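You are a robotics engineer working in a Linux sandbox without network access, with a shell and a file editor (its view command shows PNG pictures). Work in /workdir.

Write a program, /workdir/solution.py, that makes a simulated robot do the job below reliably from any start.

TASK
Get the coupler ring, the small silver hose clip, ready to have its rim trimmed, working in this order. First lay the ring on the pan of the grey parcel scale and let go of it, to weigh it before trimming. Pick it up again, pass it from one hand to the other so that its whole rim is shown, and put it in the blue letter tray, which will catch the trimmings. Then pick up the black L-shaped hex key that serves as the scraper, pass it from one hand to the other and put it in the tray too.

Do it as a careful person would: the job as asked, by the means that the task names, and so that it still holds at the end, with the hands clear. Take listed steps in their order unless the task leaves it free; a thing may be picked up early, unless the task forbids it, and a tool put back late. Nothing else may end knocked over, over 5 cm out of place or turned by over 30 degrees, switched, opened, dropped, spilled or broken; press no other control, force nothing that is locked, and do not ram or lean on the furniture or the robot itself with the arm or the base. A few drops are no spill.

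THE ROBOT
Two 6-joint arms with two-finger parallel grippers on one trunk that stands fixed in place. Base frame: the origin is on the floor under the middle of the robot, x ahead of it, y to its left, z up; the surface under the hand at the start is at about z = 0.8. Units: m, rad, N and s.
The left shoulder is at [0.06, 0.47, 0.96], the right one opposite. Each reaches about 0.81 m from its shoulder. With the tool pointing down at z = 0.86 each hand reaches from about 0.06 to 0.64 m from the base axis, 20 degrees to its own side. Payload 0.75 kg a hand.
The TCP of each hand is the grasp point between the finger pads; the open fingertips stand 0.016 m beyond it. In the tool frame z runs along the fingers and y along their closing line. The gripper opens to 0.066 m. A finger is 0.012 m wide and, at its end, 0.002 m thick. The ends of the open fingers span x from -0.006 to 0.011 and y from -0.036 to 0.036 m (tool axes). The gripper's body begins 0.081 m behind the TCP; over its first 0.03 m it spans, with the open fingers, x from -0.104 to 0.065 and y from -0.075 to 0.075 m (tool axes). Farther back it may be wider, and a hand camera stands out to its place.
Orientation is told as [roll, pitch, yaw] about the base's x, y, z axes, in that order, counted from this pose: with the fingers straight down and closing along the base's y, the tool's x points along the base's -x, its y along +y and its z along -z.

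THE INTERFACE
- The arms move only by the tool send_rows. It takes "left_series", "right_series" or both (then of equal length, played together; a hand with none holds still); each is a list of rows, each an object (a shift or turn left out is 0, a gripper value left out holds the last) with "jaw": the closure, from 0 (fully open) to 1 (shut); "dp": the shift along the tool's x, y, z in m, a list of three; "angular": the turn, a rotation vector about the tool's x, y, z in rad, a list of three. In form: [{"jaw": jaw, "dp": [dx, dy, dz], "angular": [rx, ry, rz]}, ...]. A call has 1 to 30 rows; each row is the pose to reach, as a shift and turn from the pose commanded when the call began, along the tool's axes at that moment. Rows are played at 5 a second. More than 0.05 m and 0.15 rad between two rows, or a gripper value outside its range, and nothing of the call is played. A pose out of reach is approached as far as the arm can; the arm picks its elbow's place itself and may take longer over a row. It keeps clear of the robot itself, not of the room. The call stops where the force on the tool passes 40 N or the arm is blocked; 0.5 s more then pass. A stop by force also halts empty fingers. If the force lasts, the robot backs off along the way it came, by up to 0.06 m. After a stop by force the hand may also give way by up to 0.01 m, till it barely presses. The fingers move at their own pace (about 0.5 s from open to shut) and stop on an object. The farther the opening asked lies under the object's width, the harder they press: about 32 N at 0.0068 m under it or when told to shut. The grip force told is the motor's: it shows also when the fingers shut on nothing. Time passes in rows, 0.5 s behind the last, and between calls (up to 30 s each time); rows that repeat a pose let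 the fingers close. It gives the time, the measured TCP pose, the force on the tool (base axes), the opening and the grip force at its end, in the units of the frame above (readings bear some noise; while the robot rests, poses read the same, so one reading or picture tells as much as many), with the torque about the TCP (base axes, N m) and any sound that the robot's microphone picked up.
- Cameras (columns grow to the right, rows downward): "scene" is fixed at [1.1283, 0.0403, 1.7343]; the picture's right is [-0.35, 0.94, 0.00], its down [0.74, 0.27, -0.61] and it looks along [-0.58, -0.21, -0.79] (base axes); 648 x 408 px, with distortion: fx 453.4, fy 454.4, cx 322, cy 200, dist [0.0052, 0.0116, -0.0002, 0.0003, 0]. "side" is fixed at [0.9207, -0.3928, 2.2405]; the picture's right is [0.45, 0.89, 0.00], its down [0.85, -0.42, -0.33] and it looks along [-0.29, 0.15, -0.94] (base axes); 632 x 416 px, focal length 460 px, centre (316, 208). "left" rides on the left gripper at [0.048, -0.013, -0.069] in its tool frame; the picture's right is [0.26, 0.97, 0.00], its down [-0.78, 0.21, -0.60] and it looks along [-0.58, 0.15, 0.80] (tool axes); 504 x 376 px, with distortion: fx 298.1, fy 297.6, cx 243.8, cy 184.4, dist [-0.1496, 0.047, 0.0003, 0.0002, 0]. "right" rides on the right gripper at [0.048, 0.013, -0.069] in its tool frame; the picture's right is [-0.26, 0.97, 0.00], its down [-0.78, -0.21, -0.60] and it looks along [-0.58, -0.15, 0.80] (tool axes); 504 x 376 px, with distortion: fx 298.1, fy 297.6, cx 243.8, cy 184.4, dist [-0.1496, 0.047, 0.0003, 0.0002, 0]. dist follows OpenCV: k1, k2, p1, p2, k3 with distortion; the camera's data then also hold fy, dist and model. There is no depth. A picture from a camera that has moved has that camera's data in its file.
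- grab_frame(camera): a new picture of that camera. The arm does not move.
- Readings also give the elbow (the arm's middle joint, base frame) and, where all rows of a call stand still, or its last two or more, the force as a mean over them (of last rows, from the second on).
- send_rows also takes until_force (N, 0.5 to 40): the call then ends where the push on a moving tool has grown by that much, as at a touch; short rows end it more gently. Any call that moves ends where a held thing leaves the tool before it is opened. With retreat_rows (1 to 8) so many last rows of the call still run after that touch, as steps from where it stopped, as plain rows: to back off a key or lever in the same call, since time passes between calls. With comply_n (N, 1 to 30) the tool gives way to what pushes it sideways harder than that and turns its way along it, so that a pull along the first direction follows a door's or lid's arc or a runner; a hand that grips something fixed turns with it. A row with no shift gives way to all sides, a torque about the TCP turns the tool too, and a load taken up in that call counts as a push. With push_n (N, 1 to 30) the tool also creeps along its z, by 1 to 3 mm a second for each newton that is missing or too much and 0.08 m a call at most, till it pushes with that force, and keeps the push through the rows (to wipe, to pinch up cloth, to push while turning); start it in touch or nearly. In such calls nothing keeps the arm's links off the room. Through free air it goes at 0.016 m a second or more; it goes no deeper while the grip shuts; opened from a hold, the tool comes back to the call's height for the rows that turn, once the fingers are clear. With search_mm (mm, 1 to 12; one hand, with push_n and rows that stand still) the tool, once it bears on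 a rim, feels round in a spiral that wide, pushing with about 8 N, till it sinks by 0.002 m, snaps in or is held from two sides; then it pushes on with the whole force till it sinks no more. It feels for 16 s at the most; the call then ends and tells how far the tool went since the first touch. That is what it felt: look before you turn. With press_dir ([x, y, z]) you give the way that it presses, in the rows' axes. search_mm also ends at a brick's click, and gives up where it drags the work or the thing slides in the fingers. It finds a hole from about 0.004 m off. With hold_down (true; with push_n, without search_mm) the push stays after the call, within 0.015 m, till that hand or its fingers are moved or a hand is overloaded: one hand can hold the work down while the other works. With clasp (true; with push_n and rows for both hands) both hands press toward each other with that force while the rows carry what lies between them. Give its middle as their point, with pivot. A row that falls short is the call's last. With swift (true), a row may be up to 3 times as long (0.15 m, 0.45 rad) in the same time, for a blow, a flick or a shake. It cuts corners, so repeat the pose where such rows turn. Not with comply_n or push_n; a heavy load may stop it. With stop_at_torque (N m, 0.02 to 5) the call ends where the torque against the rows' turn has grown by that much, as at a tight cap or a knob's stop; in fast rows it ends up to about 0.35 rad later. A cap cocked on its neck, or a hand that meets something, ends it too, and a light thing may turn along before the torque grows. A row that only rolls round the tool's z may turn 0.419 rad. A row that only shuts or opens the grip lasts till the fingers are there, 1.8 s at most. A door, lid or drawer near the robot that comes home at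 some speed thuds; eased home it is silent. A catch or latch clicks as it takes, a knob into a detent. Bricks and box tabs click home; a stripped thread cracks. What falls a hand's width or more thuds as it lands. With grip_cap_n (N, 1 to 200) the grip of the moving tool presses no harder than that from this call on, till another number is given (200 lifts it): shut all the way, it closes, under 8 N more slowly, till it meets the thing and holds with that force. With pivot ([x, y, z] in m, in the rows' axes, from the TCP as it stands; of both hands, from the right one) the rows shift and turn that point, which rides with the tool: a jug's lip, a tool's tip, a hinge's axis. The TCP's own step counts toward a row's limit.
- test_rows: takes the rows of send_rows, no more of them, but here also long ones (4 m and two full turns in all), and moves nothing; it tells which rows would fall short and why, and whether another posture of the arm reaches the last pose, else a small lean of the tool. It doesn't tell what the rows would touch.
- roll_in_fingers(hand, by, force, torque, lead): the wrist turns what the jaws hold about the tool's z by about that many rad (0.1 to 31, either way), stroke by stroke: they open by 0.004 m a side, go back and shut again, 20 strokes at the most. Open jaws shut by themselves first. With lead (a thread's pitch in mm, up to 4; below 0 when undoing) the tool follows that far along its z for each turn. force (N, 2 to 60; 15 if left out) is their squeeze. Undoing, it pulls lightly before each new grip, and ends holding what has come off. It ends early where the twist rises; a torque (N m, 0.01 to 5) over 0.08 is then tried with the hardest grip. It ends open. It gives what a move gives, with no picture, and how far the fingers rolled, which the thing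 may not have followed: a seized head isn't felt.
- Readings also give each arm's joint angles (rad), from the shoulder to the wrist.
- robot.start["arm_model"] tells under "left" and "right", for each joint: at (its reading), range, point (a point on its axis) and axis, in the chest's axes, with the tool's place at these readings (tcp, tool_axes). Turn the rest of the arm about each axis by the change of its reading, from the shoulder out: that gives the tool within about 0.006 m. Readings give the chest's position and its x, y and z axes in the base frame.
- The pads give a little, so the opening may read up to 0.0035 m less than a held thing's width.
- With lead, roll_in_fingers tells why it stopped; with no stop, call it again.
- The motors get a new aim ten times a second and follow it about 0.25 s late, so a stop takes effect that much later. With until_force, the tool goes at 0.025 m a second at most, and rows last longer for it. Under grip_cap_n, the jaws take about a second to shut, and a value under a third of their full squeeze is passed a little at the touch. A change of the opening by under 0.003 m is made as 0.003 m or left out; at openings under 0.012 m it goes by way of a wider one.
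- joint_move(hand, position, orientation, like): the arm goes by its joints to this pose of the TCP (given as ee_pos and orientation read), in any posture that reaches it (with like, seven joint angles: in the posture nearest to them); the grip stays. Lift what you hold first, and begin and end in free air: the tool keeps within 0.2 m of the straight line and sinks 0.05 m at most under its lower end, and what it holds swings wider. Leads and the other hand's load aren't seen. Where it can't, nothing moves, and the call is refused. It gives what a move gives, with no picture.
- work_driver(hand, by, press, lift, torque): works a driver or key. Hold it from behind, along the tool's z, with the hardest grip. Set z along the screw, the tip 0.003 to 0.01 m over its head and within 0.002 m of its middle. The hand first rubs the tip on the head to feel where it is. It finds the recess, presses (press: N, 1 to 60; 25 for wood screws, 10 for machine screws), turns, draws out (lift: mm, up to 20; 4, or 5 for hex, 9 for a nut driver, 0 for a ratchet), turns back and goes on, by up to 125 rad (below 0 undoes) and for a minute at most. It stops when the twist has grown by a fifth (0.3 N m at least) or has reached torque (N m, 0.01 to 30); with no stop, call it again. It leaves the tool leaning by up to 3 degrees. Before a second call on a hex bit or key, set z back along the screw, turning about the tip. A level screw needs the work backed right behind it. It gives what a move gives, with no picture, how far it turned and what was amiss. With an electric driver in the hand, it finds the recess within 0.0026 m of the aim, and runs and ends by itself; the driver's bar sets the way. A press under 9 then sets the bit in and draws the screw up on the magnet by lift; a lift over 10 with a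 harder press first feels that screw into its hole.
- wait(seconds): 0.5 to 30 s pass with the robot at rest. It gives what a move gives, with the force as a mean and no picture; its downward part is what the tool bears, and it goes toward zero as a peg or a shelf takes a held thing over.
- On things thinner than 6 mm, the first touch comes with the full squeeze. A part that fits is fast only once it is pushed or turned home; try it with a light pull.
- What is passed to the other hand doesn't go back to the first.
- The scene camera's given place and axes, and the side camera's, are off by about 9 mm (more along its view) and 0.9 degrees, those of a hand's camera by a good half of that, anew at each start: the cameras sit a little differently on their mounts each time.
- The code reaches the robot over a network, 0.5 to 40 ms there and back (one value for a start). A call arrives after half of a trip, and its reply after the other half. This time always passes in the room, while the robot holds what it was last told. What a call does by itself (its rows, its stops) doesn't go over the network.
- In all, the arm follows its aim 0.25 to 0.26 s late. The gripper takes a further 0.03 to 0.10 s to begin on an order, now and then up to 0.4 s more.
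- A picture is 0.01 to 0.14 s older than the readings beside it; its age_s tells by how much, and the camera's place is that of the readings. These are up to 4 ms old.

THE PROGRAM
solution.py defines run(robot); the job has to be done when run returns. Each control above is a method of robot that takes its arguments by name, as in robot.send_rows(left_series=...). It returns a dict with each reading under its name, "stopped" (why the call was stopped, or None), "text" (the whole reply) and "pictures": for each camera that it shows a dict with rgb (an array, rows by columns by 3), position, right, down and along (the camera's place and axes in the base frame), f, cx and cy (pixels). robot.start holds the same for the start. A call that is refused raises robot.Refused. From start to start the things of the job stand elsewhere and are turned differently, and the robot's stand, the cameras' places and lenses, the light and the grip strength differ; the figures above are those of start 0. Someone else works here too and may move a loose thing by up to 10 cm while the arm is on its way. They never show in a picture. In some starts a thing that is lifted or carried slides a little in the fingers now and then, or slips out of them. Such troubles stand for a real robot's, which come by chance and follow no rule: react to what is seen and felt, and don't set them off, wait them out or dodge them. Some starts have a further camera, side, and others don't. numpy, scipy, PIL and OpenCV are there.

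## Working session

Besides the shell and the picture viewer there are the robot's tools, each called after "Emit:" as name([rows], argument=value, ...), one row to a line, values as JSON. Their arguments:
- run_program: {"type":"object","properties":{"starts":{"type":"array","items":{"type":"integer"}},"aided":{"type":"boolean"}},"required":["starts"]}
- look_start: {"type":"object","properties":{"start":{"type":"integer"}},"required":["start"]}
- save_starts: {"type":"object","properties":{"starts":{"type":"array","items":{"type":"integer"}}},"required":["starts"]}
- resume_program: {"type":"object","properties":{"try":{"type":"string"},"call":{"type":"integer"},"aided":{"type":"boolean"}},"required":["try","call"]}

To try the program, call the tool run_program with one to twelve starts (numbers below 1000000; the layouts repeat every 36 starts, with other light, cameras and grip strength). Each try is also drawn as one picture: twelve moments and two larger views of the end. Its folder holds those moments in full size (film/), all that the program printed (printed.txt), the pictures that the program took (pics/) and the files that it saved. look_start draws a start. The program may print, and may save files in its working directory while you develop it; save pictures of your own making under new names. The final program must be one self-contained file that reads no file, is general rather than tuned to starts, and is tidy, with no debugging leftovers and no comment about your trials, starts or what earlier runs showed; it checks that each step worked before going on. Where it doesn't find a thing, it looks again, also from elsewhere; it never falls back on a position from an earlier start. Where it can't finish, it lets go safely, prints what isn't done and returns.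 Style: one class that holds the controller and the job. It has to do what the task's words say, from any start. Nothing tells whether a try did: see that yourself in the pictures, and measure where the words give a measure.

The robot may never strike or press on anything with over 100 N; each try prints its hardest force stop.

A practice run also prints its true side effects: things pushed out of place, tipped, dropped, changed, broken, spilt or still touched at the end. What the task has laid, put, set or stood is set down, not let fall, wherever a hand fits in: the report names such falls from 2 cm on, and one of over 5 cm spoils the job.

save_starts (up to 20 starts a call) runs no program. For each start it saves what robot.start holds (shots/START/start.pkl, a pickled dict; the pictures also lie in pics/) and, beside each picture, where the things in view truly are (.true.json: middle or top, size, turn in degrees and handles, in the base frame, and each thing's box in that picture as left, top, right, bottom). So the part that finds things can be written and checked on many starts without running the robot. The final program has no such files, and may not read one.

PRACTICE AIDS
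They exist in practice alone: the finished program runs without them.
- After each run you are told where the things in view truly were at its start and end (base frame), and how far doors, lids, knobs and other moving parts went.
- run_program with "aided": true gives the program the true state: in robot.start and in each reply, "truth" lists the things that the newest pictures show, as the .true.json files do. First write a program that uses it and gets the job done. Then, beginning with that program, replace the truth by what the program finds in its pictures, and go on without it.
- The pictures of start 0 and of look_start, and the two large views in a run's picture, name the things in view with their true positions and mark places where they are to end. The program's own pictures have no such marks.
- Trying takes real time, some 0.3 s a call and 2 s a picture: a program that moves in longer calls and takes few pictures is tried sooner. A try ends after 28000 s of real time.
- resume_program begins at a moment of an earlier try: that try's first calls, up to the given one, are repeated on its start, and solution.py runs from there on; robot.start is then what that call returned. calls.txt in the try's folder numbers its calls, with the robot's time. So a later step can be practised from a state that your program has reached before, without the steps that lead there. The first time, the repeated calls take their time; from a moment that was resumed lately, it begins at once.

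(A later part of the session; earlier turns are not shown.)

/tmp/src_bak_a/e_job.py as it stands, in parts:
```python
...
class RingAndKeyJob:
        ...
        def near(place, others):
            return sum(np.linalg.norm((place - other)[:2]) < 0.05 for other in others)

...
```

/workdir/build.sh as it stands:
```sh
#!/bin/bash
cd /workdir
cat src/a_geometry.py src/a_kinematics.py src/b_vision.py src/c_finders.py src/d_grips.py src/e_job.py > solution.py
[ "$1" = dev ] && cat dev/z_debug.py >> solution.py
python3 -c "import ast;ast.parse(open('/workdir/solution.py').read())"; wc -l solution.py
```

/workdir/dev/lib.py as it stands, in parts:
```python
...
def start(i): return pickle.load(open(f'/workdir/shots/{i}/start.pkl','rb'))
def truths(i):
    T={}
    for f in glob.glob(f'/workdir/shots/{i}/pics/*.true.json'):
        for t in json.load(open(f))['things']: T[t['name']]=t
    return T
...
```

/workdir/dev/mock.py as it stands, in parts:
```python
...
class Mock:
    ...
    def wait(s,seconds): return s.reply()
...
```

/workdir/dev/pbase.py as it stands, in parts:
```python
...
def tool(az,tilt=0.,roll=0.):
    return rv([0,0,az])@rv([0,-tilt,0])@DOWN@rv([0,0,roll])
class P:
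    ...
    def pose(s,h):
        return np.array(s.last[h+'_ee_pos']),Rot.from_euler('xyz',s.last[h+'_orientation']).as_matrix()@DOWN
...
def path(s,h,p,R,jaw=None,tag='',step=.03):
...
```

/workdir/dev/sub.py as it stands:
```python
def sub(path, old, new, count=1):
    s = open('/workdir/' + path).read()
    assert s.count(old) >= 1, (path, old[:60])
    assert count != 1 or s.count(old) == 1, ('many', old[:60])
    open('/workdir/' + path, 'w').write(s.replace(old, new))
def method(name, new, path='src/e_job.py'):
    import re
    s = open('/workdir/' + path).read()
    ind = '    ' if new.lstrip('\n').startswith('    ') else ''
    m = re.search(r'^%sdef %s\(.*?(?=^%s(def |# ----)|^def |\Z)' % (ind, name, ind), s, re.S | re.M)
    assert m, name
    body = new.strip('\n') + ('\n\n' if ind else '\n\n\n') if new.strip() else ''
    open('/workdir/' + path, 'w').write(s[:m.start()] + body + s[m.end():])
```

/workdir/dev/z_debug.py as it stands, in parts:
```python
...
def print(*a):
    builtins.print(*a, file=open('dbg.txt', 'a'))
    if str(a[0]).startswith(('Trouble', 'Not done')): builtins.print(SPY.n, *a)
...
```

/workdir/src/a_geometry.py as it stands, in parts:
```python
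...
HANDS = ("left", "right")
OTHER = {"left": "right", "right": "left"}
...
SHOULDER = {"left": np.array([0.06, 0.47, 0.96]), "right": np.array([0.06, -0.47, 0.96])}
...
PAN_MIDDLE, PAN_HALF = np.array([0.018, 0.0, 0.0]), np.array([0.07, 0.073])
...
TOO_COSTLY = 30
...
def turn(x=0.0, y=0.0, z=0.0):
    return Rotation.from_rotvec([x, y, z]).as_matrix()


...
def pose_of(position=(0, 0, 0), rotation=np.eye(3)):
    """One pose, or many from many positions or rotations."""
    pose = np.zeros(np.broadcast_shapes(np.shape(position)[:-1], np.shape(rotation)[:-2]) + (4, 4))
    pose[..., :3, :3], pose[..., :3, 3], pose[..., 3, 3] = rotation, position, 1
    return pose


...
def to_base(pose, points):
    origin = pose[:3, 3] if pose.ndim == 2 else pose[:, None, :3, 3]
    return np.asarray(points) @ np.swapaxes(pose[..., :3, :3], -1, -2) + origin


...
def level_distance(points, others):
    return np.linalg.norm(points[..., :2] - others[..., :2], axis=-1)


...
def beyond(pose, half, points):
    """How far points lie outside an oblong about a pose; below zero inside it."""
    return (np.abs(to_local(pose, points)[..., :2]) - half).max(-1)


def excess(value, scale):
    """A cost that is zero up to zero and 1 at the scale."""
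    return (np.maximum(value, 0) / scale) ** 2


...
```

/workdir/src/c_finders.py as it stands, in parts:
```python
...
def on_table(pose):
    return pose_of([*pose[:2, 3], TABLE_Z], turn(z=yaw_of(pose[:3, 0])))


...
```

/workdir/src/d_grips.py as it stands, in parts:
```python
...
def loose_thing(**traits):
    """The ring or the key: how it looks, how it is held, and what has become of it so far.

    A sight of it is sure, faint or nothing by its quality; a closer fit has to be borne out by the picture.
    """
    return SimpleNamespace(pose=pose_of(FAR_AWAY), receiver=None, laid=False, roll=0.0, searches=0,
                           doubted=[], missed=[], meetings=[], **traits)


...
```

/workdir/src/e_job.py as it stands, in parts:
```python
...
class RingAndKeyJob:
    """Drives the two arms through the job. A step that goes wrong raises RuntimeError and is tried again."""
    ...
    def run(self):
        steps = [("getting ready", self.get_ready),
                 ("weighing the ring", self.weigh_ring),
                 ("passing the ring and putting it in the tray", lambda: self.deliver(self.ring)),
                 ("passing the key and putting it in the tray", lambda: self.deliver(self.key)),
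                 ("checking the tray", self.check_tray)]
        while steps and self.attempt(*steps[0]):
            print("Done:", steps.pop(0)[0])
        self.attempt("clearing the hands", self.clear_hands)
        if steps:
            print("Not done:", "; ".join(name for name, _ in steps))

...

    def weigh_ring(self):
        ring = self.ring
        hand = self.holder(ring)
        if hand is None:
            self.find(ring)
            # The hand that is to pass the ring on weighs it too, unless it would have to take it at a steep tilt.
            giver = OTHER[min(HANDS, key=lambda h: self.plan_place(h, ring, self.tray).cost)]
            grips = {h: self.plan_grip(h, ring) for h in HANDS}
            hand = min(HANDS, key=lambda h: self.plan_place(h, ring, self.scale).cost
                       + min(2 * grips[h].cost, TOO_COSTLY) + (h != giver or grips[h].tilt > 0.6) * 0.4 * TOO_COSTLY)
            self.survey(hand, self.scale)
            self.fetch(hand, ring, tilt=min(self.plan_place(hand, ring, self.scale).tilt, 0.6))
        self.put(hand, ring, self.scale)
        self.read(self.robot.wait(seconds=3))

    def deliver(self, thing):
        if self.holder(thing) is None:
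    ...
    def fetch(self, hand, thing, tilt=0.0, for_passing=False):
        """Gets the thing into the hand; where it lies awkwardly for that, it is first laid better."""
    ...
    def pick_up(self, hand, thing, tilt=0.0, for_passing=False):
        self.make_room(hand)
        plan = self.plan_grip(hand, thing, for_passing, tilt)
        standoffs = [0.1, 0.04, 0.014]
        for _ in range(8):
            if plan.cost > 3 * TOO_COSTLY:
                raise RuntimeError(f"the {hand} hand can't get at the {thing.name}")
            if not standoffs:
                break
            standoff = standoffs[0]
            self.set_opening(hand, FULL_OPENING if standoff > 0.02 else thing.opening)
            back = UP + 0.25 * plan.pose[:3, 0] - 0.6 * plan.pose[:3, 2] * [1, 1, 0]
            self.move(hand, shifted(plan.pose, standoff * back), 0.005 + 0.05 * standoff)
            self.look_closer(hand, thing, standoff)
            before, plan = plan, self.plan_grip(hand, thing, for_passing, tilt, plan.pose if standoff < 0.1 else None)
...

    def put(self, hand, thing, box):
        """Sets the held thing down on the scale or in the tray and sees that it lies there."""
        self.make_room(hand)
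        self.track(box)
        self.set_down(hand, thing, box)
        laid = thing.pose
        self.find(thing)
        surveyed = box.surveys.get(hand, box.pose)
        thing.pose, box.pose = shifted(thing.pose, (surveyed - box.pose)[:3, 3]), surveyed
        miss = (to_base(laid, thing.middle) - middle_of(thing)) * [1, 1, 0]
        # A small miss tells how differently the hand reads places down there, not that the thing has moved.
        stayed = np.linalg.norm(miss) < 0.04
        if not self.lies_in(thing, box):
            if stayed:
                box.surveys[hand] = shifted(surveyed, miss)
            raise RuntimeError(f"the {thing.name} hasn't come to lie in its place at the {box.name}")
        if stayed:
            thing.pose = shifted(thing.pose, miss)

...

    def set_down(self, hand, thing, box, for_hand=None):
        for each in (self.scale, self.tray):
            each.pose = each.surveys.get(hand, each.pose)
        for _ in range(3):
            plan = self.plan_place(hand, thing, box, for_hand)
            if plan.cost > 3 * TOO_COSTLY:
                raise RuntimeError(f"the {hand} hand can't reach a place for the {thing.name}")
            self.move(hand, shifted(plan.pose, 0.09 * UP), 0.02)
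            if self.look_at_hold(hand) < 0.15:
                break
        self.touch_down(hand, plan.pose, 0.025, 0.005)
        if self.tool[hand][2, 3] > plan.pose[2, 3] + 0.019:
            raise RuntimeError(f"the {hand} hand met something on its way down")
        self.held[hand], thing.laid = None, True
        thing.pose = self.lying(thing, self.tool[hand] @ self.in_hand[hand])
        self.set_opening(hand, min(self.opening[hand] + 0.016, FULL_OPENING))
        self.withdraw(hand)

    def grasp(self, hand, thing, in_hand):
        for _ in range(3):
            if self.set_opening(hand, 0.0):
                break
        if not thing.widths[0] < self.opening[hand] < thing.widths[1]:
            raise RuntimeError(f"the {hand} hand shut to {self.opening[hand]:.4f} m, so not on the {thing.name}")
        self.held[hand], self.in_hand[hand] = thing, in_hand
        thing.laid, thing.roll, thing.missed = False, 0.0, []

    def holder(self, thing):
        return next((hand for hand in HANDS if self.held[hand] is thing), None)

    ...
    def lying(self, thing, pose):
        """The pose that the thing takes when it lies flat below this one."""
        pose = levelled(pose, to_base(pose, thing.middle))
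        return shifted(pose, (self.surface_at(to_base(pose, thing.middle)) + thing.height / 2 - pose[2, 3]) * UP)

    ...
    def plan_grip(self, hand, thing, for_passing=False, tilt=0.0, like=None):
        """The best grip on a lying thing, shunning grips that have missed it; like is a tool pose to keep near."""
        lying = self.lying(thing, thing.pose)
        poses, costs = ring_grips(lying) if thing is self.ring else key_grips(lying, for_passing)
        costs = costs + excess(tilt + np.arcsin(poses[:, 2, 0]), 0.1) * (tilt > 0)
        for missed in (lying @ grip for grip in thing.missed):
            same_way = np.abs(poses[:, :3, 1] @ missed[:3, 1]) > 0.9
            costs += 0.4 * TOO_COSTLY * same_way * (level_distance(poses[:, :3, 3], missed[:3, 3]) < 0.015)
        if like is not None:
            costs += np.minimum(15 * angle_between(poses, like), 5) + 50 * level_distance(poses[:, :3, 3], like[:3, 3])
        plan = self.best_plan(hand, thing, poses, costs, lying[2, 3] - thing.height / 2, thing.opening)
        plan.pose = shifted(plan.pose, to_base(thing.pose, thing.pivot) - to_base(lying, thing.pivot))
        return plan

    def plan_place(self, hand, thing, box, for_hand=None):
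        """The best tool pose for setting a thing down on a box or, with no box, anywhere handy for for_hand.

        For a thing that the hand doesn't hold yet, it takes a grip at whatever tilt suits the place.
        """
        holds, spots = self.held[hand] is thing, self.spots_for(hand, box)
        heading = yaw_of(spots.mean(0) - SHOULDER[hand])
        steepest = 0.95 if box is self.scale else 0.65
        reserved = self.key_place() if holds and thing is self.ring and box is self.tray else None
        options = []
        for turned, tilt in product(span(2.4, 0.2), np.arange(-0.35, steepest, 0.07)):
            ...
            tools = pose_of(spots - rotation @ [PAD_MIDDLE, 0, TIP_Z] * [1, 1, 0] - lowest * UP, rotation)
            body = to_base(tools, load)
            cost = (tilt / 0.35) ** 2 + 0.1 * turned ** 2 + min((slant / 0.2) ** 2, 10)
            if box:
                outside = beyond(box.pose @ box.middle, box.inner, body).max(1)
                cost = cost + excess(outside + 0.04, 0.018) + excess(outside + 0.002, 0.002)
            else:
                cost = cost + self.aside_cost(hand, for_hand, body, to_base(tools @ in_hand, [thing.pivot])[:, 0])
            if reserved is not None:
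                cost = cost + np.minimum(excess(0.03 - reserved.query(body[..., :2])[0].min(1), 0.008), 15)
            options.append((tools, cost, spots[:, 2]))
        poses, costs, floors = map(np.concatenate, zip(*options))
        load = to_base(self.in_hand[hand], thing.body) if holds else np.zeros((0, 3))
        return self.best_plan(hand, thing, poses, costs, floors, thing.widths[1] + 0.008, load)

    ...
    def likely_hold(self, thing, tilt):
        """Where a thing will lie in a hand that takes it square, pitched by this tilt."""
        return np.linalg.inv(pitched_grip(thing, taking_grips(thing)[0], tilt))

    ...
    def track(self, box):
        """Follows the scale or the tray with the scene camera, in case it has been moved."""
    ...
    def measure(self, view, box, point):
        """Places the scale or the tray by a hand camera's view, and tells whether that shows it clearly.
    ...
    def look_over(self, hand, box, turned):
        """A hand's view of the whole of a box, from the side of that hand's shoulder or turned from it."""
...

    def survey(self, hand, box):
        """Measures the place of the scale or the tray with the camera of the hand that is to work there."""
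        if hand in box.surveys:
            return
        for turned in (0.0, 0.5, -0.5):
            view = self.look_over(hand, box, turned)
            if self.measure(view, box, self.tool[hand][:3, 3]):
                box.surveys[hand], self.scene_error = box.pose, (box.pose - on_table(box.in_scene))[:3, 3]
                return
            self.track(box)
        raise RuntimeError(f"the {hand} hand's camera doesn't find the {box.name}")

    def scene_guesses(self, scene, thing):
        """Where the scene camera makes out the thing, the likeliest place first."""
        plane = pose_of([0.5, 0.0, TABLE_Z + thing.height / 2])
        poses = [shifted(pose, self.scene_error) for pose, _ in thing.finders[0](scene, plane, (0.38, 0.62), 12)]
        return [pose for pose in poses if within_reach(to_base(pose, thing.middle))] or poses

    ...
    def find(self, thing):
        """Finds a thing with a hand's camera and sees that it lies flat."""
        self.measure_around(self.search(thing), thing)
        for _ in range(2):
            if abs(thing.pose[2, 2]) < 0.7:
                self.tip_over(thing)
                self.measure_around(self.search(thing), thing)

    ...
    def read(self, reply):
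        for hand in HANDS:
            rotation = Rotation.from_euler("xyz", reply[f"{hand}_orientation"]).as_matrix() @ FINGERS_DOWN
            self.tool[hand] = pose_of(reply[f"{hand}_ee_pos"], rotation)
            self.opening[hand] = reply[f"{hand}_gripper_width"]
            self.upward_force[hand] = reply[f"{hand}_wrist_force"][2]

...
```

```bash
cd /workdir; python3 - <<'EOF'
import sys; sys.path.insert(0,'dev')
from sub import *
method('survey','''
    def survey(self, hand, box):
        """Measures the place of the scale or the tray from three sides, with the hand that is to work there."""
        if hand in box.surveys:
            return
        places = []
        for turned in (0.0, 0.6, -0.6):
            view = self.look_over(hand, box, turned)
            if self.measure(view, box, self.tool[hand][:3, 3]):
                places.append(box.pose[:3, 3])
            else:
                self.track(box)
        if not places:
            raise RuntimeError(f"the {hand} hand's camera doesn't find the {box.name}")
        box.pose = box.surveys[hand] = pose_of(np.median(places, 0), box.pose[:3, :3])
        self.scene_error = (box.pose - on_table(box.in_scene))[:3, 3]
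''')
method('weigh_ring','''
    def weigh_ring(self):
        ring = self.ring
        hand = self.holder(ring)
        giver = OTHER[min(HANDS, key=lambda h: self.plan_place(h, ring, self.tray).cost)]
        if hand is None:
            self.find(ring)
            # The hand that is to pass the ring on weighs it too, unless it would have to take it at a steep tilt.
            grips = {h: self.plan_grip(h, ring) for h in HANDS}
            hand = min(HANDS, key=lambda h: self.plan_place(h, ring, self.scale).cost
                       + min(2 * grips[h].cost, TOO_COSTLY) + (h != giver or grips[h].tilt > 0.6) * 0.4 * TOO_COSTLY)
            self.survey(hand, self.scale)
            self.fetch(hand, ring, tilt=min(self.plan_place(hand, ring, self.scale).tilt, 0.6))
        self.put(hand, ring, self.scale, giver)
        self.read(self.robot.wait(seconds=3))
''')
sub('src/e_job.py','def put(self, hand, thing, box):','def put(self, hand, thing, box, for_hand=None):')
sub('src/e_job.py','''        self.set_down(hand, thing, box)
''','''        self.set_down(hand, thing, box, for_hand)
''')
sub('src/e_job.py','def set_down(self, hand, thing, box, for_hand=None):','def set_down(self, hand, thing, box, for_hand):')
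sub('src/e_job.py','''"""The best tool pose for setting a thing down on a box or, with no box, anywhere handy for for_hand.
''','''"""The best tool pose for setting a thing down on a box or, with no box, anywhere; for_hand takes it next.
''')
sub('src/e_job.py','''            if reserved is not None:
''','''            if for_hand == OTHER[hand]:
                cost = cost + np.minimum(excess(level_distance(spots, SHOULDER[for_hand]) - 0.7, 0.02), 6)
            if reserved is not None:
''')
sub('src/e_job.py','''        """The best grip on a lying thing, shunning grips that have missed it; like is a tool pose to keep near."""
''','''        """The best grip on a lying thing; like is a tool pose to keep near.

        Grips that have missed the thing cost more, and so does a hand that has come for it in vain.
        """
''')
sub('src/e_job.py','''        costs = costs + excess(tilt + np.arcsin(poses[:, 2, 0]), 0.1) * (tilt > 0)
''','''        costs = costs + excess(tilt + np.arcsin(poses[:, 2, 0]), 0.1) * (tilt > 0)
        costs += 0.4 * TOO_COSTLY * min(thing.sought_by.count(hand), 3)
''')
sub('src/e_job.py','''        plan = self.plan_grip(hand, thing, for_passing, tilt)
        standoffs = [0.1, 0.04, 0.014]
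        for _ in range(8):
            if plan.cost > 3 * TOO_COSTLY:
''','''        thing.sought_by.append(hand)
        plan = self.plan_grip(hand, thing, for_passing, tilt)
        standoffs = [0.1, 0.04, 0.014]
        for _ in range(8):
            if plan.cost > 3.5 * TOO_COSTLY:
''')
sub('src/e_job.py','thing.laid, thing.roll, thing.missed = False, 0.0, []','thing.laid, thing.roll, thing.missed, thing.sought_by = False, 0.0, [], []')
sub('src/d_grips.py','doubted=[], missed=[], meetings=[], **traits','doubted=[], sought_by=[], missed=[], meetings=[], **traits')
EOF
cat > /tmp/t_w.py <<'EOF'
exec(open('/workdir/dev/lib.py').read())
class R: Refused=KeyError
for i in range(36):
    r=R(); r.start=start(i); T=truths(i); j=RingAndKeyJob(r)
    if 'parcel scale' not in T: continue
    j.scale.pose=pose_of(T['parcel scale']['centre'][:2]+[.8],turn(z=np.radians(T['parcel scale']['yaw']+90)))
    t=T['rack letter tray']; j.tray.pose=pose_of(t['top'][:2]+[.8],turn(z=np.radians(t['yaw']+90)))
    giver=OTHER[min(HANDS,key=lambda h:j.plan_place(h,j.ring,j.tray).cost)]; h=OTHER[giver]
    out=f'{i} giver {giver} '
    for fh in (None,giver):
        p=j.plan_place(h,j.ring,j.scale,fh); P=p.pose@j.likely_hold(j.ring,p.tilt); j.ring.pose=j.lying(j.ring,P)
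        g=j.plan_grip(giver,j.ring)
        out+='| cost %.1f edge %.0f reach %.3f grip %.0f tilt %.0f '%(p.cost,-1e3*beyond(j.scale.pose@j.scale.middle,PAN_HALF,to_base(P,j.ring.body)).max(),level_distance(P[:3,3],SHOULDER[giver]),g.cost,np.degrees(g.tilt))
    if level_distance(j.scale.pose[:3,3],SHOULDER[giver])>.7: print(out)
EOF
OMP_NUM_THREADS=1 python3 /tmp/t_w.py
```

```text
0 giver left | cost 0.0 edge 41 reach 0.806 grip 4547 tilt 50 | cost 6.0 edge 41 reach 0.806 grip 4547 tilt 50 
2 giver left | cost 0.0 edge 42 reach 0.788 grip 1669 tilt 50 | cost 4.4 edge 13 reach 0.729 grip 5 tilt 40 
3 giver left | cost 0.0 edge 42 reach 0.773 grip 350 tilt 50 | cost 2.5 edge 21 reach 0.723 grip 4 tilt 40 
4 giver left | cost 0.0 edge 42 reach 0.792 grip 2250 tilt 50 | cost 5.1 edge 13 reach 0.734 grip 5 tilt 45 
10 giver left | cost 0.0 edge 41 reach 0.803 grip 3840 tilt 50 | cost 6.0 edge 41 reach 0.810 grip 5267 tilt 50 
11 giver left | cost 0.0 edge 42 reach 0.791 grip 2127 tilt 50 | cost 6.0 edge 42 reach 0.784 grip 1267 tilt 50 
12 giver left | cost 0.0 edge 42 reach 0.773 grip 394 tilt 50 | cost 3.5 edge 13 reach 0.722 grip 4 tilt 40 
13 giver left | cost 0.0 edge 41 reach 0.845 grip 15035 tilt 50 | cost 6.0 edge 41 reach 0.852 grip 17764 tilt 50 
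16 giver left | cost 0.0 edge 42 reach 0.724 grip 9 tilt 45 | cost 0.1 edge 36 reach 0.703 grip 3 tilt 35 
18 giver left | cost 0.0 edge 42 reach 0.790 grip 1891 tilt 50 | cost 4.7 edge 13 reach 0.731 grip 5 tilt 45 
20 giver left | cost 0.0 edge 40 reach 0.719 grip 8 tilt 50 | cost 0.3 edge 36 reach 0.709 grip 4 tilt 40 
21 giver left | cost 0.0 edge 42 reach 0.767 grip 137 tilt 50 | cost 2.8 edge 21 reach 0.725 grip 5 tilt 40 
22 giver left | cost 0.0 edge 42 reach 0.751 grip 12 tilt 50 | cost 1.4 edge 26 reach 0.716 grip 4 tilt 40 
25 giver left | cost 0.0 edge 42 reach 0.770 grip 217 tilt 50 | cost 3.0 edge 13 reach 0.717 grip 4 tilt 40 
27 giver left | cost 0.0 edge 42 reach 0.741 grip 11 tilt 45 | cost 0.7 edge 29 reach 0.710 grip 3 tilt 35 
28 giver left | cost 0.0 edge 42 reach 0.730 grip 10 tilt 45 | cost 0.3 edge 36 reach 0.709 grip 4 tilt 40 
30 giver left | cost 0.0 edge 42 reach 0.791 grip 2127 tilt 50 | cost 6.0 edge 42 reach 0.784 grip 1267 tilt 50 
33 giver left | cost 0.0 edge 42 reach 0.713 grip 8 tilt 50 | cost 0.1 edge 37 reach 0.703 grip 5 tilt 45 
```

```bash
cd /workdir; python3 - <<'EOF'
import sys; sys.path.insert(0,'dev')
from sub import *
sub('src/e_job.py','- 0.7, 0.02), 6)','- 0.7, 0.02), 8)')
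EOF
OMP_NUM_THREADS=1 python3 /tmp/t_w.py | egrep "^(0|10|11|13|30) "; ./build.sh dev && python3 dev/names.py && (python3 dev/mock.py 0 & python3 dev/mock.py 13 2; wait)
```

```text
0 giver left | cost 0.0 edge 41 reach 0.806 grip 4547 tilt 50 | cost 7.2 edge 5 reach 0.737 grip 5 tilt 45 
10 giver left | cost 0.0 edge 41 reach 0.803 grip 3840 tilt 50 | cost 8.0 edge 41 reach 0.810 grip 5267 tilt 50 
11 giver left | cost 0.0 edge 42 reach 0.791 grip 2127 tilt 50 | cost 6.1 edge 5 reach 0.730 grip 5 tilt 45 
13 giver left | cost 0.0 edge 41 reach 0.845 grip 15035 tilt 50 | cost 8.0 edge 41 reach 0.852 grip 17764 tilt 50 
30 giver left | cost 0.0 edge 42 reach 0.791 grip 2127 tilt 50 | cost 6.1 edge 5 reach 0.730 grip 5 tilt 45 
1738 solution.py
undefined set()
no such attr set() unused methods set()
unused set()
long lines 12
0 calls 192 ['ring laid by left on 0.818', 'ring passed', 'ring laid by right on 0.804', 'key passed', 'key laid by right on 0.804']
89 Trouble in passing the ring and putting it in the tray: the ring slipped out of the right hand
13 calls 290 ['ring laid by right on 0.818', 'ring fell by right on 0.818', 'ring laid by right on 0.800', 'ring passed', 'ring laid by right on 0.804', 'key laid by left on 0.800', 'key passed', 'key laid by right on 0.804']
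```

```bash
cd /workdir; python3 - <<'EOF'
import sys; sys.path.insert(0,'dev')
from sub import *
sub('src/e_job.py','- 0.7, 0.02), 8)','- 0.7, 0.02), 6)')
EOF
./build.sh dev && python3 dev/names.py && python3 dev/mock.py 3
```

```text
1738 solution.py
undefined set()
no such attr set() unused methods set()
unused set()
long lines 12
3 calls 193 ['ring laid by left on 0.818', 'ring passed', 'ring laid by right on 0.804', 'key passed', 'key laid by right on 0.804']
```

Emit:
run_program(starts=[576,612,578,580,587,588,589,594,601,606,586,597], aided=true)

```text
start 576: the program ran to its end; ended at 717 s after 402 calls; force stops 1, the hardest at 40 N; side effects: none; picture: runs/035_start576/film.png
truly, at the start (base frame, m): hose clip middle [0.337, 0.019, 0.806], turned -90.0 degrees; parcel scale pan top [0.353, -0.27, 0.818], turned -90.0 degrees; rack letter tray top [0.751, -0.181, 0.804], turned 48.0 degrees; hex key middle [0.303, -0.105, 0.802], turned -147.0 degrees; parcel scale middle [0.335, -0.27, 0.809], turned -90.0 degrees; parcel scale tare button middle [0.249, -0.325, 0.819], slid to -0.0 (shut 0.0, open 0.002)
truly, at the end (base frame, m): hose clip middle [0.657, -0.196, 0.81], turned 29.0 degrees; parcel scale pan top [0.356, -0.271, 0.818], turned -90.0 degrees; rack letter tray top [0.748, -0.178, 0.804], turned 47.0 degrees; hex key middle [0.602, -0.131, 0.806], turned -114.0 degrees; parcel scale tare button middle [0.251, -0.325, 0.819], slid to -0.0 (shut 0.0, open 0.002); parcel scale middle [0.338, -0.27, 0.809], turned -90.0 degrees
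truly, parts that move: parcel scale tare button slides from 0 (shut) to 2 (open) mm: -0 at the start, -0 to -0 on the way, -0 at the end; station stop button slides from 0 (shut) to 4 (open) mm: -0 at the start, -0 to -0 on the way, -0 at the end; station start button slides from 0 (shut) to 4 (open) mm: -0 at the start, -0 to -0 on the way, -0 at the end; station emergency stop slides from 0 (shut) to 7 (open) mm: 0 at the start, 0 to 0 on the way, 0 at the end; direction switch turns from 0 (shut) to 90 (open) degrees: 0 at the start, 0 to 0 on the way, 0 at the end; main switch turns from 0 (shut) to 90 (open) degrees: 90 at the start, 90 to 90 on the way, 90 at the end
57 Trouble in weighing the ring: the ring hasn't come to lie in its place at the scale
102 Trouble in weighing the ring: the ring hasn't come to lie in its place at the scale
164 Trouble in passing the ring and putting it in the tray: the ring slipped out of the left hand
248 Trouble in passing the ring and putting it in the tray: the ring is no longer where it was

start 612: the program ran to its end; ended at 345 s after 200 calls; force stops 0; side effects: none; picture: runs/035_start612/film.png
truly, at the start (base frame, m): hose clip middle [0.337, 0.019, 0.806], turned -90.0 degrees; parcel scale pan top [0.353, -0.27, 0.818], turned -90.0 degrees; rack letter tray top [0.751, -0.181, 0.804], turned 48.0 degrees; hex key middle [0.303, -0.105, 0.802], turned -147.0 degrees; parcel scale tare button middle [0.249, -0.325, 0.819], slid to -0.0 (shut 0.0, open 0.002); parcel scale middle [0.335, -0.27, 0.809], turned -90.0 degrees
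truly, at the end (base frame, m): hose clip middle [0.663, -0.194, 0.809], turned -127.0 degrees; parcel scale pan top [0.353, -0.27, 0.818], turned -90.0 degrees; rack letter tray top [0.745, -0.175, 0.804], turned 47.0 degrees; hex key middle [0.631, -0.126, 0.806], turned 51.0 degrees; parcel scale tare button middle [0.249, -0.325, 0.819], slid to -0.0 (shut 0.0, open 0.002); parcel scale middle [0.335, -0.27, 0.809], turned -90.0 degrees
truly, parts that move: parcel scale tare button slides from 0 (shut) to 2 (open) mm: -0 at the start, -0 to -0 on the way, -0 at the end; station stop button slides from 0 (shut) to 4 (open) mm: -0 at the start, -0 to -0 on the way, -0 at the end; station emergency stop slides from 0 (shut) to 7 (open) mm: 0 at the start, 0 to 0 on the way, 0 at the end; station start button slides from 0 (shut) to 4 (open) mm: -0 at the start, -0 to -0 on the way, -0 at the end
66 Trouble in passing the ring and putting it in the tray: the ring is no longer where it was

start 578: the program ran to its end; ended at 352 s after 203 calls; force stops 5, the hardest at 40 N; side effects: none; picture: runs/035_start578/film.png
truly, at the start (base frame, m): hose clip middle [0.297, 0.11, 0.806], turned -118.0 degrees; parcel scale pan top [0.343, -0.254, 0.818], turned -90.0 degrees; rack letter tray top [0.748, -0.145, 0.804], turned -22.0 degrees; hex key middle [0.327, -0.105, 0.802], turned -28.0 degrees; parcel scale middle [0.325, -0.254, 0.809], turned -90.0 degrees; parcel scale tare button middle [0.239, -0.309, 0.819], slid to -0.0 (shut 0.0, open 0.002)
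truly, at the end (base frame, m): hose clip middle [0.642, -0.231, 0.809], turned -168.0 degrees; parcel scale pan top [0.343, -0.254, 0.818], turned -90.0 degrees; rack letter tray top [0.746, -0.142, 0.804], turned -23.0 degrees; hex key middle [0.658, -0.22, 0.813], turned 74.0 degrees; parcel scale tare button middle [0.239, -0.309, 0.819], slid to -0.0 (shut 0.0, open 0.002); parcel scale middle [0.325, -0.254, 0.809], turned -90.0 degrees
truly, parts that move: parcel scale tare button slides from 0 (shut) to 2 (open) mm: -0 at the start, -0 to -0 on the way, -0 at the end; station stop button slides from 0 (shut) to 4 (open) mm: -0 at the start, -0 to -0 on the way, -0 at the end; station start button slides from 0 (shut) to 4 (open) mm: -0 at the start, -0 to -0 on the way, -0 at the end; station emergency stop slides from 0 (shut) to 7 (open) mm: 0 at the start, 0 to 0 on the way, 0 at the end; direction switch turns from 0 (shut) to 90 (open) degrees: 0 at the start, 0 to 0 on the way, 0 at the end; main switch turns from 0 (shut) to 90 (open) degrees: 90 at the start, 90 to 90 on the way, 90 at the end
69 Trouble in passing the ring and putting it in the tray: the ring is no longer where it was

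start 580: the program ran to its end; ended at 315 s after 183 calls; force stops 0; side effects: none; picture: runs/035_start580/film.png
truly, at the start (base frame, m): hose clip middle [0.337, 0.156, 0.806], turned -116.0 degrees; parcel scale pan top [0.343, -0.259, 0.818], turned -90.0 degrees; rack letter tray top [0.71, -0.125, 0.804], turned 46.0 degrees; hex key middle [0.289, 0.039, 0.802], turned -5.0 degrees; parcel scale middle [0.325, -0.259, 0.809], turned -90.0 degrees; parcel scale tare button middle [0.239, -0.314, 0.819], slid to -0.0 (shut 0.0, open 0.002)
truly, at the end (base frame, m): hose clip middle [0.63, -0.142, 0.809], turned 93.0 degrees; parcel scale pan top [0.343, -0.259, 0.818], turned -90.0 degrees; rack letter tray top [0.714, -0.123, 0.804], turned 46.0 degrees; hex key middle [0.603, -0.069, 0.806], turned 46.0 degrees; parcel scale tare button middle [0.239, -0.314, 0.819], slid to -0.0 (shut 0.0, open 0.002); parcel scale middle [0.325, -0.259, 0.809], turned -90.0 degrees
truly, parts that move: parcel scale tare button slides from 0 (shut) to 2 (open) mm: -0 at the start, -0 to -0 on the way, -0 at the end; station emergency stop slides from 0 (shut) to 7 (open) mm: 0 at the start, 0 to 0 on the way, 0 at the end; barcode scanner trigger turns from 0 (shut) to 12 (open) degrees: -0 at the start, -0 to -0 on the way, -0 at the end; station stop button slides from 0 (shut) to 4 (open) mm: -0 at the start, -0 to -0 on the way, -0 at the end; direction switch turns from 0 (shut) to 90 (open) degrees: 0 at the start, 0 to 0 on the way, 0 at the end

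start 587: the program ran to its end; ended at 324 s after 192 calls; force stops 0; side effects: none; picture: runs/035_start587/film.png
truly, at the start (base frame, m): hose clip middle [0.452, 0.036, 0.806], turned -78.0 degrees; parcel scale pan top [0.343, -0.266, 0.818], turned -90.0 degrees; rack letter tray top [0.71, -0.148, 0.804], turned 103.0 degrees; hex key middle [0.235, -0.047, 0.789], turned -174.0 degrees; parcel scale middle [0.325, -0.266, 0.809], turned -90.0 degrees; parcel scale tare button middle [0.239, -0.321, 0.819], slid to -0.0 (shut 0.0, open 0.002); letter tray middle [0.71, -0.148, 0.832], turned 103.0 degrees
truly, at the end (base frame, m): hose clip middle [0.583, -0.147, 0.809], turned 138.0 degrees; parcel scale pan top [0.343, -0.266, 0.818], turned -90.0 degrees; rack letter tray top [0.713, -0.149, 0.804], turned 103.0 degrees; hex key middle [0.627, -0.212, 0.806], turned 82.0 degrees; parcel scale tare button middle [0.239, -0.321, 0.819], slid to -0.0 (shut 0.0, open 0.002); parcel scale middle [0.325, -0.266, 0.809], turned -90.0 degrees
truly, parts that move: parcel scale tare button slides from 0 (shut) to 2 (open) mm: -0 at the start, -0 to -0 on the way, -0 at the end; station emergency stop slides from 0 (shut) to 7 (open) mm: 0 at the start, 0 to 0 on the way, 0 at the end; station stop button slides from 0 (shut) to 4 (open) mm: -0 at the start, -0 to -0 on the way, -0 at the end; station start button slides from 0 (shut) to 4 (open) mm: -0 at the start, -0 to -0 on the way, -0 at the end

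start 588: the program ran to its end; ended at 293 s after 178 calls; force stops 0; side effects: none; picture: runs/035_start588/film.png
truly, at the start (base frame, m): hose clip middle [0.439, 0.102, 0.806], turned -30.0 degrees; parcel scale pan top [0.343, -0.246, 0.818], turned -90.0 degrees; rack letter tray top [0.705, -0.165, 0.804], turned -6.0 degrees; hex key middle [0.259, -0.061, 0.802], turned -105.0 degrees; parcel scale middle [0.325, -0.246, 0.809], turned -90.0 degrees; parcel scale tare button middle [0.239, -0.301, 0.819], slid to -0.0 (shut 0.0, open 0.002); letter tray middle [0.705, -0.165, 0.832], turned -6.0 degrees
truly, at the end (base frame, m): hose clip middle [0.621, -0.18, 0.809], turned -51.0 degrees; parcel scale pan top [0.343, -0.246, 0.818], turned -90.0 degrees; rack letter tray top [0.704, -0.164, 0.804], turned -6.0 degrees; hex key middle [0.649, -0.247, 0.806], turned 67.0 degrees; parcel scale tare button middle [0.239, -0.301, 0.819], slid to -0.0 (shut 0.0, open 0.002); parcel scale middle [0.325, -0.246, 0.809], turned -90.0 degrees
truly, parts that move: parcel scale tare button slides from 0 (shut) to 2 (open) mm: -0 at the start, -0 to -0 on the way, -0 at the end; station start button slides from 0 (shut) to 4 (open) mm: -0 at the start, -0 to -0 on the way, -0 at the end; direction switch turns from 0 (shut) to 90 (open) degrees: 0 at the start, 0 to 0 on the way, 0 at the end

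start 589: the program ran to its end; ended at 459 s after 287 calls; force stops 0; side effects: none; picture: runs/035_start589/film.png
truly, at the start (base frame, m): hose clip middle [0.246, 0.017, 0.806], turned 51.0 degrees; parcel scale pan top [0.372, -0.32, 0.818], turned -90.0 degrees; rack letter tray top [0.71, -0.23, 0.804], turned -123.0 degrees; hex key middle [0.235, -0.15, 0.802], turned 78.0 degrees; parcel scale middle [0.354, -0.32, 0.809], turned -90.0 degrees; parcel scale tare button middle [0.268, -0.375, 0.819], slid to -0.0 (shut 0.0, open 0.002)
truly, at the end (base frame, m): hose clip middle [0.597, -0.165, 0.809], turned 20.0 degrees; parcel scale pan top [0.372, -0.32, 0.818], turned -90.0 degrees; rack letter tray top [0.708, -0.233, 0.804], turned -122.0 degrees; hex key middle [0.614, -0.255, 0.806], turned -20.0 degrees; parcel scale tare button middle [0.268, -0.375, 0.819], slid to -0.0 (shut 0.0, open 0.002); parcel scale middle [0.354, -0.32, 0.809], turned -90.0 degrees
truly, parts that move: parcel scale tare button slides from 0 (shut) to 2 (open) mm: -0 at the start, -0 to -0 on the way, -0 at the end; station emergency stop slides from 0 (shut) to 7 (open) mm: 0 at the start, 0 to 0 on the way, 0 at the end; station stop button slides from 0 (shut) to 4 (open) mm: -0 at the start, -0 to -0 on the way, -0 at the end; station start button slides from 0 (shut) to 4 (open) mm: -0 at the start, -0 to -0 on the way, -0 at the end; direction switch turns from 0 (shut) to 90 (open) degrees: 0 at the start, 0 to 0 on the way, 0 at the end
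125 Trouble in passing the ring and putting it in the tray: the ring slipped out of the left hand

start 594: the program ran to its end; ended at 311 s after 180 calls; force stops 0; side effects: none; picture: runs/035_start594/film.png
truly, at the start (base frame, m): hose clip middle [0.251, -0.049, 0.806], turned 13.0 degrees; parcel scale pan top [0.343, -0.256, 0.818], turned -90.0 degrees; rack letter tray top [0.731, -0.099, 0.804], turned -23.0 degrees; hex key middle [0.302, 0.069, 0.802], turned -154.0 degrees; parcel scale middle [0.325, -0.256, 0.809], turned -90.0 degrees; parcel scale tare button middle [0.239, -0.311, 0.819], slid to -0.0 (shut 0.0, open 0.002)
truly, at the end (base frame, m): hose clip middle [0.665, -0.198, 0.809], turned -9.0 degrees; parcel scale pan top [0.343, -0.256, 0.818], turned -90.0 degrees; rack letter tray top [0.733, -0.099, 0.804], turned -23.0 degrees; hex key middle [0.611, -0.16, 0.806], turned -108.0 degrees; parcel scale tare button middle [0.239, -0.311, 0.819], slid to -0.0 (shut 0.0, open 0.002); parcel scale middle [0.325, -0.256, 0.809], turned -90.0 degrees
truly, parts that move: parcel scale tare button slides from 0 (shut) to 2 (open) mm: -0 at the start, -0 to -0 on the way, -0 at the end; station stop button slides from 0 (shut) to 4 (open) mm: -0 at the start, -0 to -0 on the way, -0 at the end; station start button slides from 0 (shut) to 4 (open) mm: -0 at the start, -0 to -0 on the way, -0 at the end; station emergency stop slides from 0 (shut) to 7 (open) mm: 0 at the start, 0 to 0 on the way, 0 at the end; direction switch turns from 0 (shut) to 90 (open) degrees: 0 at the start, 0 to 0 on the way, 0 at the end; main switch turns from 0 (shut) to 90 (open) degrees: 90 at the start, 90 to 90 on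 the way, 90 at the end

start 601: the program ran to its end; ended at 360 s after 218 calls; force stops 2, the hardest at 40 N; side effects: none; picture: runs/035_start601/film.png
truly, at the start (base frame, m): hose clip middle [0.436, 0.087, 0.806], turned -114.0 degrees; parcel scale pan top [0.393, -0.22, 0.818], turned -90.0 degrees; rack letter tray top [0.679, -0.228, 0.804], turned 14.0 degrees; hex key middle [0.424, -0.028, 0.802], turned 129.0 degrees; parcel scale tare button middle [0.289, -0.275, 0.819], slid to -0.0 (shut 0.0, open 0.002); parcel scale middle [0.375, -0.22, 0.809], turned -90.0 degrees; letter tray middle [0.679, -0.228, 0.832], turned 14.0 degrees
truly, at the end (base frame, m): hose clip middle [0.637, -0.208, 0.809], turned -2.0 degrees; parcel scale pan top [0.393, -0.22, 0.818], turned -90.0 degrees; rack letter tray top [0.679, -0.227, 0.804], turned 14.0 degrees; hex key middle [0.65, -0.307, 0.806], turned 93.0 degrees; parcel scale tare button middle [0.289, -0.275, 0.819], slid to -0.0 (shut 0.0, open 0.002); parcel scale middle [0.375, -0.22, 0.809], turned -90.0 degrees
truly, parts that move: parcel scale tare button slides from 0 (shut) to 2 (open) mm: -0 at the start, -0 to -0 on the way, -0 at the end; barcode scanner trigger turns from 0 (shut) to 12 (open) degrees: -0 at the start, -0 to -0 on the way, -0 at the end; station emergency stop slides from 0 (shut) to 7 (open) mm: 0 at the start, 0 to 0 on the way, 0 at the end; station stop button slides from 0 (shut) to 4 (open) mm: -0 at the start, -0 to -0 on the way, -0 at the end; station start button slides from 0 (shut) to 4 (open) mm: -0 at the start, -0 to -0 on the way, -0 at the end

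start 606: the program ran to its end; ended at 400 s after 244 calls; force stops 0; side effects: none; picture: runs/035_start606/film.png
truly, at the start (base frame, m): hose clip middle [0.415, -0.07, 0.806], turned -104.0 degrees; parcel scale pan top [0.343, -0.266, 0.818], turned -90.0 degrees; rack letter tray top [0.695, -0.16, 0.804], turned -163.0 degrees; hex key middle [0.279, -0.089, 0.802], turned -115.0 degrees; parcel scale middle [0.325, -0.266, 0.809], turned -90.0 degrees; parcel scale tare button middle [0.239, -0.321, 0.819], slid to -0.0 (shut 0.0, open 0.002)
truly, at the end (base frame, m): hose clip middle [0.623, -0.187, 0.809], turned 135.0 degrees; parcel scale pan top [0.343, -0.266, 0.818], turned -90.0 degrees; rack letter tray top [0.689, -0.159, 0.804], turned -163.0 degrees; hex key middle [0.701, -0.282, 0.806], turned 27.0 degrees; parcel scale tare button middle [0.239, -0.321, 0.819], slid to -0.0 (shut 0.0, open 0.002); parcel scale middle [0.325, -0.266, 0.809], turned -90.0 degrees
truly, parts that move: parcel scale tare button slides from 0 (shut) to 2 (open) mm: -0 at the start, -0 to -0 on the way, -0 at the end; station stop button slides from 0 (shut) to 4 (open) mm: -0 at the start, -0 to -0 on the way, -0 at the end; station emergency stop slides from 0 (shut) to 7 (open) mm: 0 at the start, 0 to 0 on the way, 0 at the end; station start button slides from 0 (shut) to 4 (open) mm: -0 at the start, -0 to -0 on the way, -0 at the end; direction switch turns from 0 (shut) to 90 (open) degrees: 0 at the start, 0 to 0 on the way, 0 at the end; main switch turns from 0 (shut) to 90 (open) degrees: 90 at the start, 90 to 90 on the way, 90 at the end
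81 Trouble in passing the ring and putting it in the tray: the ring is no longer where it was

start 586: the program ran to its end; ended at 320 s after 186 calls; force stops 1, the hardest at 40 N; side effects: none; picture: runs/035_start586/film.png
truly, at the start (base frame, m): hose clip middle [0.395, 0.103, 0.806], turned -30.0 degrees; parcel scale pan top [0.343, -0.286, 0.818], turned -90.0 degrees; rack letter tray top [0.689, -0.155, 0.804], turned 52.0 degrees; hex key middle [0.223, -0.059, 0.802], turned -91.0 degrees; parcel scale middle [0.325, -0.286, 0.809], turned -90.0 degrees; parcel scale tare button middle [0.239, -0.341, 0.819], slid to -0.0 (shut 0.0, open 0.002)
truly, at the end (base frame, m): hose clip middle [0.628, -0.207, 0.809], turned 169.0 degrees; parcel scale pan top [0.343, -0.286, 0.818], turned -90.0 degrees; rack letter tray top [0.693, -0.159, 0.804], turned 52.0 degrees; hex key middle [0.587, -0.133, 0.806], turned 44.0 degrees; parcel scale tare button middle [0.239, -0.341, 0.819], slid to -0.0 (shut 0.0, open 0.002); parcel scale middle [0.325, -0.286, 0.809], turned -90.0 degrees
truly, parts that move: parcel scale tare button slides from 0 (shut) to 2 (open) mm: -0 at the start, -0 to -0 on the way, -0 at the end; station emergency stop slides from 0 (shut) to 7 (open) mm: 0 at the start, 0 to 0 on the way, 0 at the end; station start button slides from 0 (shut) to 4 (open) mm: -0 at the start, -0 to -0 on the way, -0 at the end; direction switch turns from 0 (shut) to 90 (open) degrees: 0 at the start, 0 to 0 on the way, 0 at the end; main switch turns from 0 (shut) to 90 (open) degrees: 90 at the start, 90 to 90 on the way, 90 at the end

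start 597: the program ran to its end; ended at 309 s after 196 calls; force stops 6, the hardest at 40 N; side effects: none; picture: runs/035_start597/film.png
truly, at the start (base frame, m): hose clip middle [0.332, 0.057, 0.806], turned 155.0 degrees; parcel scale pan top [0.388, -0.22, 0.818], turned -90.0 degrees; rack letter tray top [0.706, -0.185, 0.804], turned -38.0 degrees; hex key middle [0.258, -0.025, 0.802], turned 103.0 degrees; parcel scale tare button middle [0.284, -0.275, 0.819], slid to -0.0 (shut 0.0, open 0.002); parcel scale middle [0.37, -0.22, 0.809], turned -90.0 degrees
truly, at the end (base frame, m): hose clip middle [0.648, -0.281, 0.809], turned 145.0 degrees; parcel scale pan top [0.388, -0.22, 0.818], turned -90.0 degrees; rack letter tray top [0.71, -0.189, 0.804], turned -37.0 degrees; hex key middle [0.622, -0.219, 0.806], turned 42.0 degrees; parcel scale tare button middle [0.284, -0.275, 0.819], slid to -0.0 (shut 0.0, open 0.002); parcel scale middle [0.37, -0.22, 0.809], turned -90.0 degrees
truly, parts that move: parcel scale tare button slides from 0 (shut) to 2 (open) mm: -0 at the start, -0 to -0 on the way, -0 at the end; station emergency stop slides from 0 (shut) to 7 (open) mm: 0 at the start, 0 to 0 on the way, 0 at the end; barcode scanner trigger turns from 0 (shut) to 12 (open) degrees: -0 at the start, -0 to -0 on the way, -0 at the end
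```

```bash
cd /workdir; sed -n '/put right ring tray/,$p' runs/035_start578/dbg.txt | grep -v "watch\|look_closer" | cut -c1-140; echo; sed -n '/survey left scale/,/Done: weighing/p' runs/035_start576/dbg.txt | grep -v "watch\|look_closer" | cut -c1-140 | head -70
```

```text
[114] t208 put right ring tray
  place cost 20.1 tilt 20 at [ 0.649 -0.237  0.823]
  [118] look_at_hold ring sup 0.55 shown 0.77 moved [-0.5  1.7 -0. ] rot [ 1. -1. -0.] hturn -4
  [124] touched, off goal mm [-2.   1.3  1.9] tilt 20
   !! call 126 send_rows stopped in row 11 (right hand): the force on the tool passed its limit at 40 N (the readings are from after the sto
[128] t228 find ring
  [131] sight ring q 1.14 sup 0.63 shown 1.00 at [ 0.64  -0.225  0.806] off [-8. 10. -4.]
  [131] box tray sup 0.86 shown 0.21 at [ 0.745 -0.138  0.8  ] tilt 0.2
Done: passing the ring and putting it in the tray
[131] t233 find key
  [133] sight key q 0.84 sup 0.88 shown 1.00 at [ 0.324 -0.105  0.799] off [-42. -18.  -3.]
  [133] box scale sup 0.83 shown 0.10 at [ 0.293 -0.252  0.8  ] tilt 0.1
[133] t237 survey right tray
    box now [ 0.751 -0.147]
[133] t237 pick_up left key
  [138] box scale sup 0.81 shown 0.57 at [ 0.329 -0.244  0.794] tilt 1.3
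  [152] touched, off goal mm [ 1.2 -0.2  0.4] tilt 10
  [153] grasp w 0.0046 in hand [20.2 -0.  11.9]
   !! call 156 send_rows stopped in row 2 (left hand): the force on the tool passed its limit at 40 N (the readings are from after the stop)
   !! call 158 send_rows stopped in row 3 (left hand): the force on the tool passed its limit at 40 N (the readings are from after the stop)
[161] t275 hand_over left key
  [175] grasp w 0.0043 in hand [ 50.7  -0.1 -14.1]
[179] t314 put right key tray
  place cost 16.0 tilt 24 at [ 0.647 -0.212  0.823]
  [190] touched, off goal mm [-1.3  0.3 10.7] tilt 24
   !! call 192 send_rows stopped in row 12 (right hand): the force on the tool passed its limit at 40 N (the readings are from after the sto
[193] t334 find key
  [197] sight key q 1.18 sup 0.87 shown 0.95 at [ 0.658 -0.203  0.789] off [  3.   8. -17.]
  [197] box tray sup 0.93 shown 0.19 at [ 0.747 -0.136  0.801] tilt 0.1
Done: passing the key and putting it in the tray
[197] t341 find ring
  [199] sight ring q 0.86 sup 0.52 shown 1.00 at [ 0.641 -0.217  0.804] off [-7. 17. -2.]
  [199] box tray sup 0.86 shown 0.26 at [ 0.749 -0.134  0.801] tilt 0.4
[199] t343 find key
  [201] sight key q 1.27 sup 0.87 shown 0.95 at [ 0.657 -0.203  0.79 ] off [3. 9. 1.]
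  [201] box tray sup 0.91 shown 0.20 at [ 0.747 -0.136  0.799] tilt 0.1
Done: checking the tray
calls 203 cpu 64 lag {'left': [[-1.0, 30.0, 18.0, 3.0, 4.0, -4.0], [-3.0, 13.0, -6.0, -4.0, -1.0, -3.0]], 'right': [[3.0, 31.0, 22.0, 3.0, 5

[14] t24 survey left scale
  [17] box scale sup 0.90 shown 0.75 at [ 0.318 -0.266  0.794] tilt 1.7
  [19] box scale sup 0.94 shown 0.51 at [ 0.316 -0.267  0.791] tilt 1.3
  [21] box scale sup 0.83 shown 0.86 at [ 0.31  -0.247  0.814] tilt 4.5
    box now [ 0.317 -0.268]
Done: getting ready
[21] t40 find ring
  [23] sight ring q 0.52 sup 0.61 shown 1.00 at [0.336 0.026 0.805] off [ 3.  8. -1.]
[23] t48 survey left scale
    box now [ 0.317 -0.268]
[23] t48 pick_up left ring
  [37] touched, off goal mm [ 0.2 -0.   0.8] tilt 30
  [38] grasp w 0.0404 in hand [ 3.5  0.  12.5]
  [41] look_at_hold ring sup 0.76 shown 0.79 moved [-1.7 -0.9 -1.1] rot [ 1. -3.  0.] hturn -0
[41] t75 put left ring scale left
  place cost 9.9 tilt 40 at [ 0.294 -0.212  0.84 ]
  [44] look_at_hold ring sup 0.84 shown 0.79 moved [ 0.1  0.  -0. ] rot [ 0. -1.  0.] hturn 0
  [51] touched, off goal mm [ 2.1  1.4 -6.9] tilt 40
[53] t92 find ring
  [57] sight ring q 0.94 sup 0.56 shown 1.00 at [ 0.28  -0.203  0.824] off [-18.  14.   0.]
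  [57] box scale sup 0.75 shown 0.66 at [ 0.317 -0.251  0.793] tilt 1.7
Trouble in weighing the ring: the ring hasn't come to lie in its place at the scale
[57] t100 recover 
[58] t102 find ring
  [59] sight ring q 0.98 sup 0.58 shown 1.00 at [ 0.28  -0.203  0.825] off [ 2. 17.  0.]
  [59] box scale sup 0.73 shown 0.66 at [ 0.317 -0.252  0.793] tilt 1.6
[59] t102 survey right scale
  [61] box scale sup 0.57 shown 0.89 at [ 0.305 -0.252  0.809] tilt 1.1
  [63] box scale sup 0.75 shown 0.72 at [ 0.331 -0.24   0.807] tilt 1.6
  [65] box scale sup 0.51 shown 0.93 at [ 0.303 -0.258  0.788] tilt 2.0
    box now [ 0.307 -0.248]
[65] t121 pick_up right ring
  [68] box scale sup 0.52 shown 0.45 at [ 0.317 -0.257  0.792] tilt 0.5
  [79] touched, off goal mm [-0.9  0.6  1.4] tilt 0
  [80] grasp w 0.0411 in hand [ 3.5 -0.  10.6]
  [83] look_at_hold ring sup 0.59 shown 0.79 moved [ 0.4 -3.7 -0.6] rot [-7.  7.  0.] hturn -0
[83] t144 put right ring scale left
  place cost 3.0 tilt -8 at [ 0.291 -0.203  0.835]
  [86] look_at_hold ring sup 0.60 shown 0.81 moved [ 0.2 -0.6  0.9] rot [-0. -0. -0.] hturn -0
  [97] touched, off goal mm [-0.3 -1.3 -2.1] tilt 8
[99] t160 find ring
  [102] sight ring q 0.92 sup 0.57 shown 1.00 at [ 0.282 -0.196  0.812] off [-12.  17. -12.]
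  [102] box scale sup 0.61 shown 0.53 at [ 0.288 -0.258  0.798] tilt 0.2
Trouble in weighing the ring: the ring hasn't come to lie in its place at the scale
[102] t163 recover 
[102] t163 find ring
  [103] sight ring q 0.95 sup 0.57 shown 1.00 at [ 0.282 -0.196  0.812] off [-16.  -9.   0.]
  [103] box scale sup 0.67 shown 0.51 at [ 0.295 -0.261  0.81 ] tilt 0.5
[103] t163 survey right scale
    box now [ 0.299 -0.26 ]
[103] t163 pick_up right ring
  [106] box scale sup 0.52 shown 0.69 at [ 0.346 -0.266  0.784] tilt 1.6
  [117] touched, off goal mm [ 0.9 -0.1  2.2] tilt 0
   !! call 118 send_rows stopped in row 1 (right hand): the force on the tool passed its limit at 40 N (the readings are from after the stop
  [120] grasp w 0.0395 in hand [ 3.5  0.  10.6]
  [123] look_at_hold ring sup 0.65 shown 0.74 moved [ 1.8 -3.6 -1. ] rot [-1. -0. -0.] hturn 4
[123] t199 put right ring scale left
  place cost 5.8 tilt 0 at [ 0.283 -0.229  0.835]
  [126] look_at_hold ring sup 0.57 shown 0.77 moved [-0.2 -0.1 -0.2] rot [-0. -0. -0.] hturn 4
  [136] touched, off goal mm [-0.7 -0.1  0.4] tilt 0
[138] t216 find ring
  [141] sight ring q 0.91 sup 0.58 shown 1.00 at [ 0.276 -0.212  0.826] off [-7. 18.  2.]
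  [141] box scale sup 0.61 shown 0.82 at [ 0.297 -0.248  0.795] tilt 2.4
Done: weighing the ring
```

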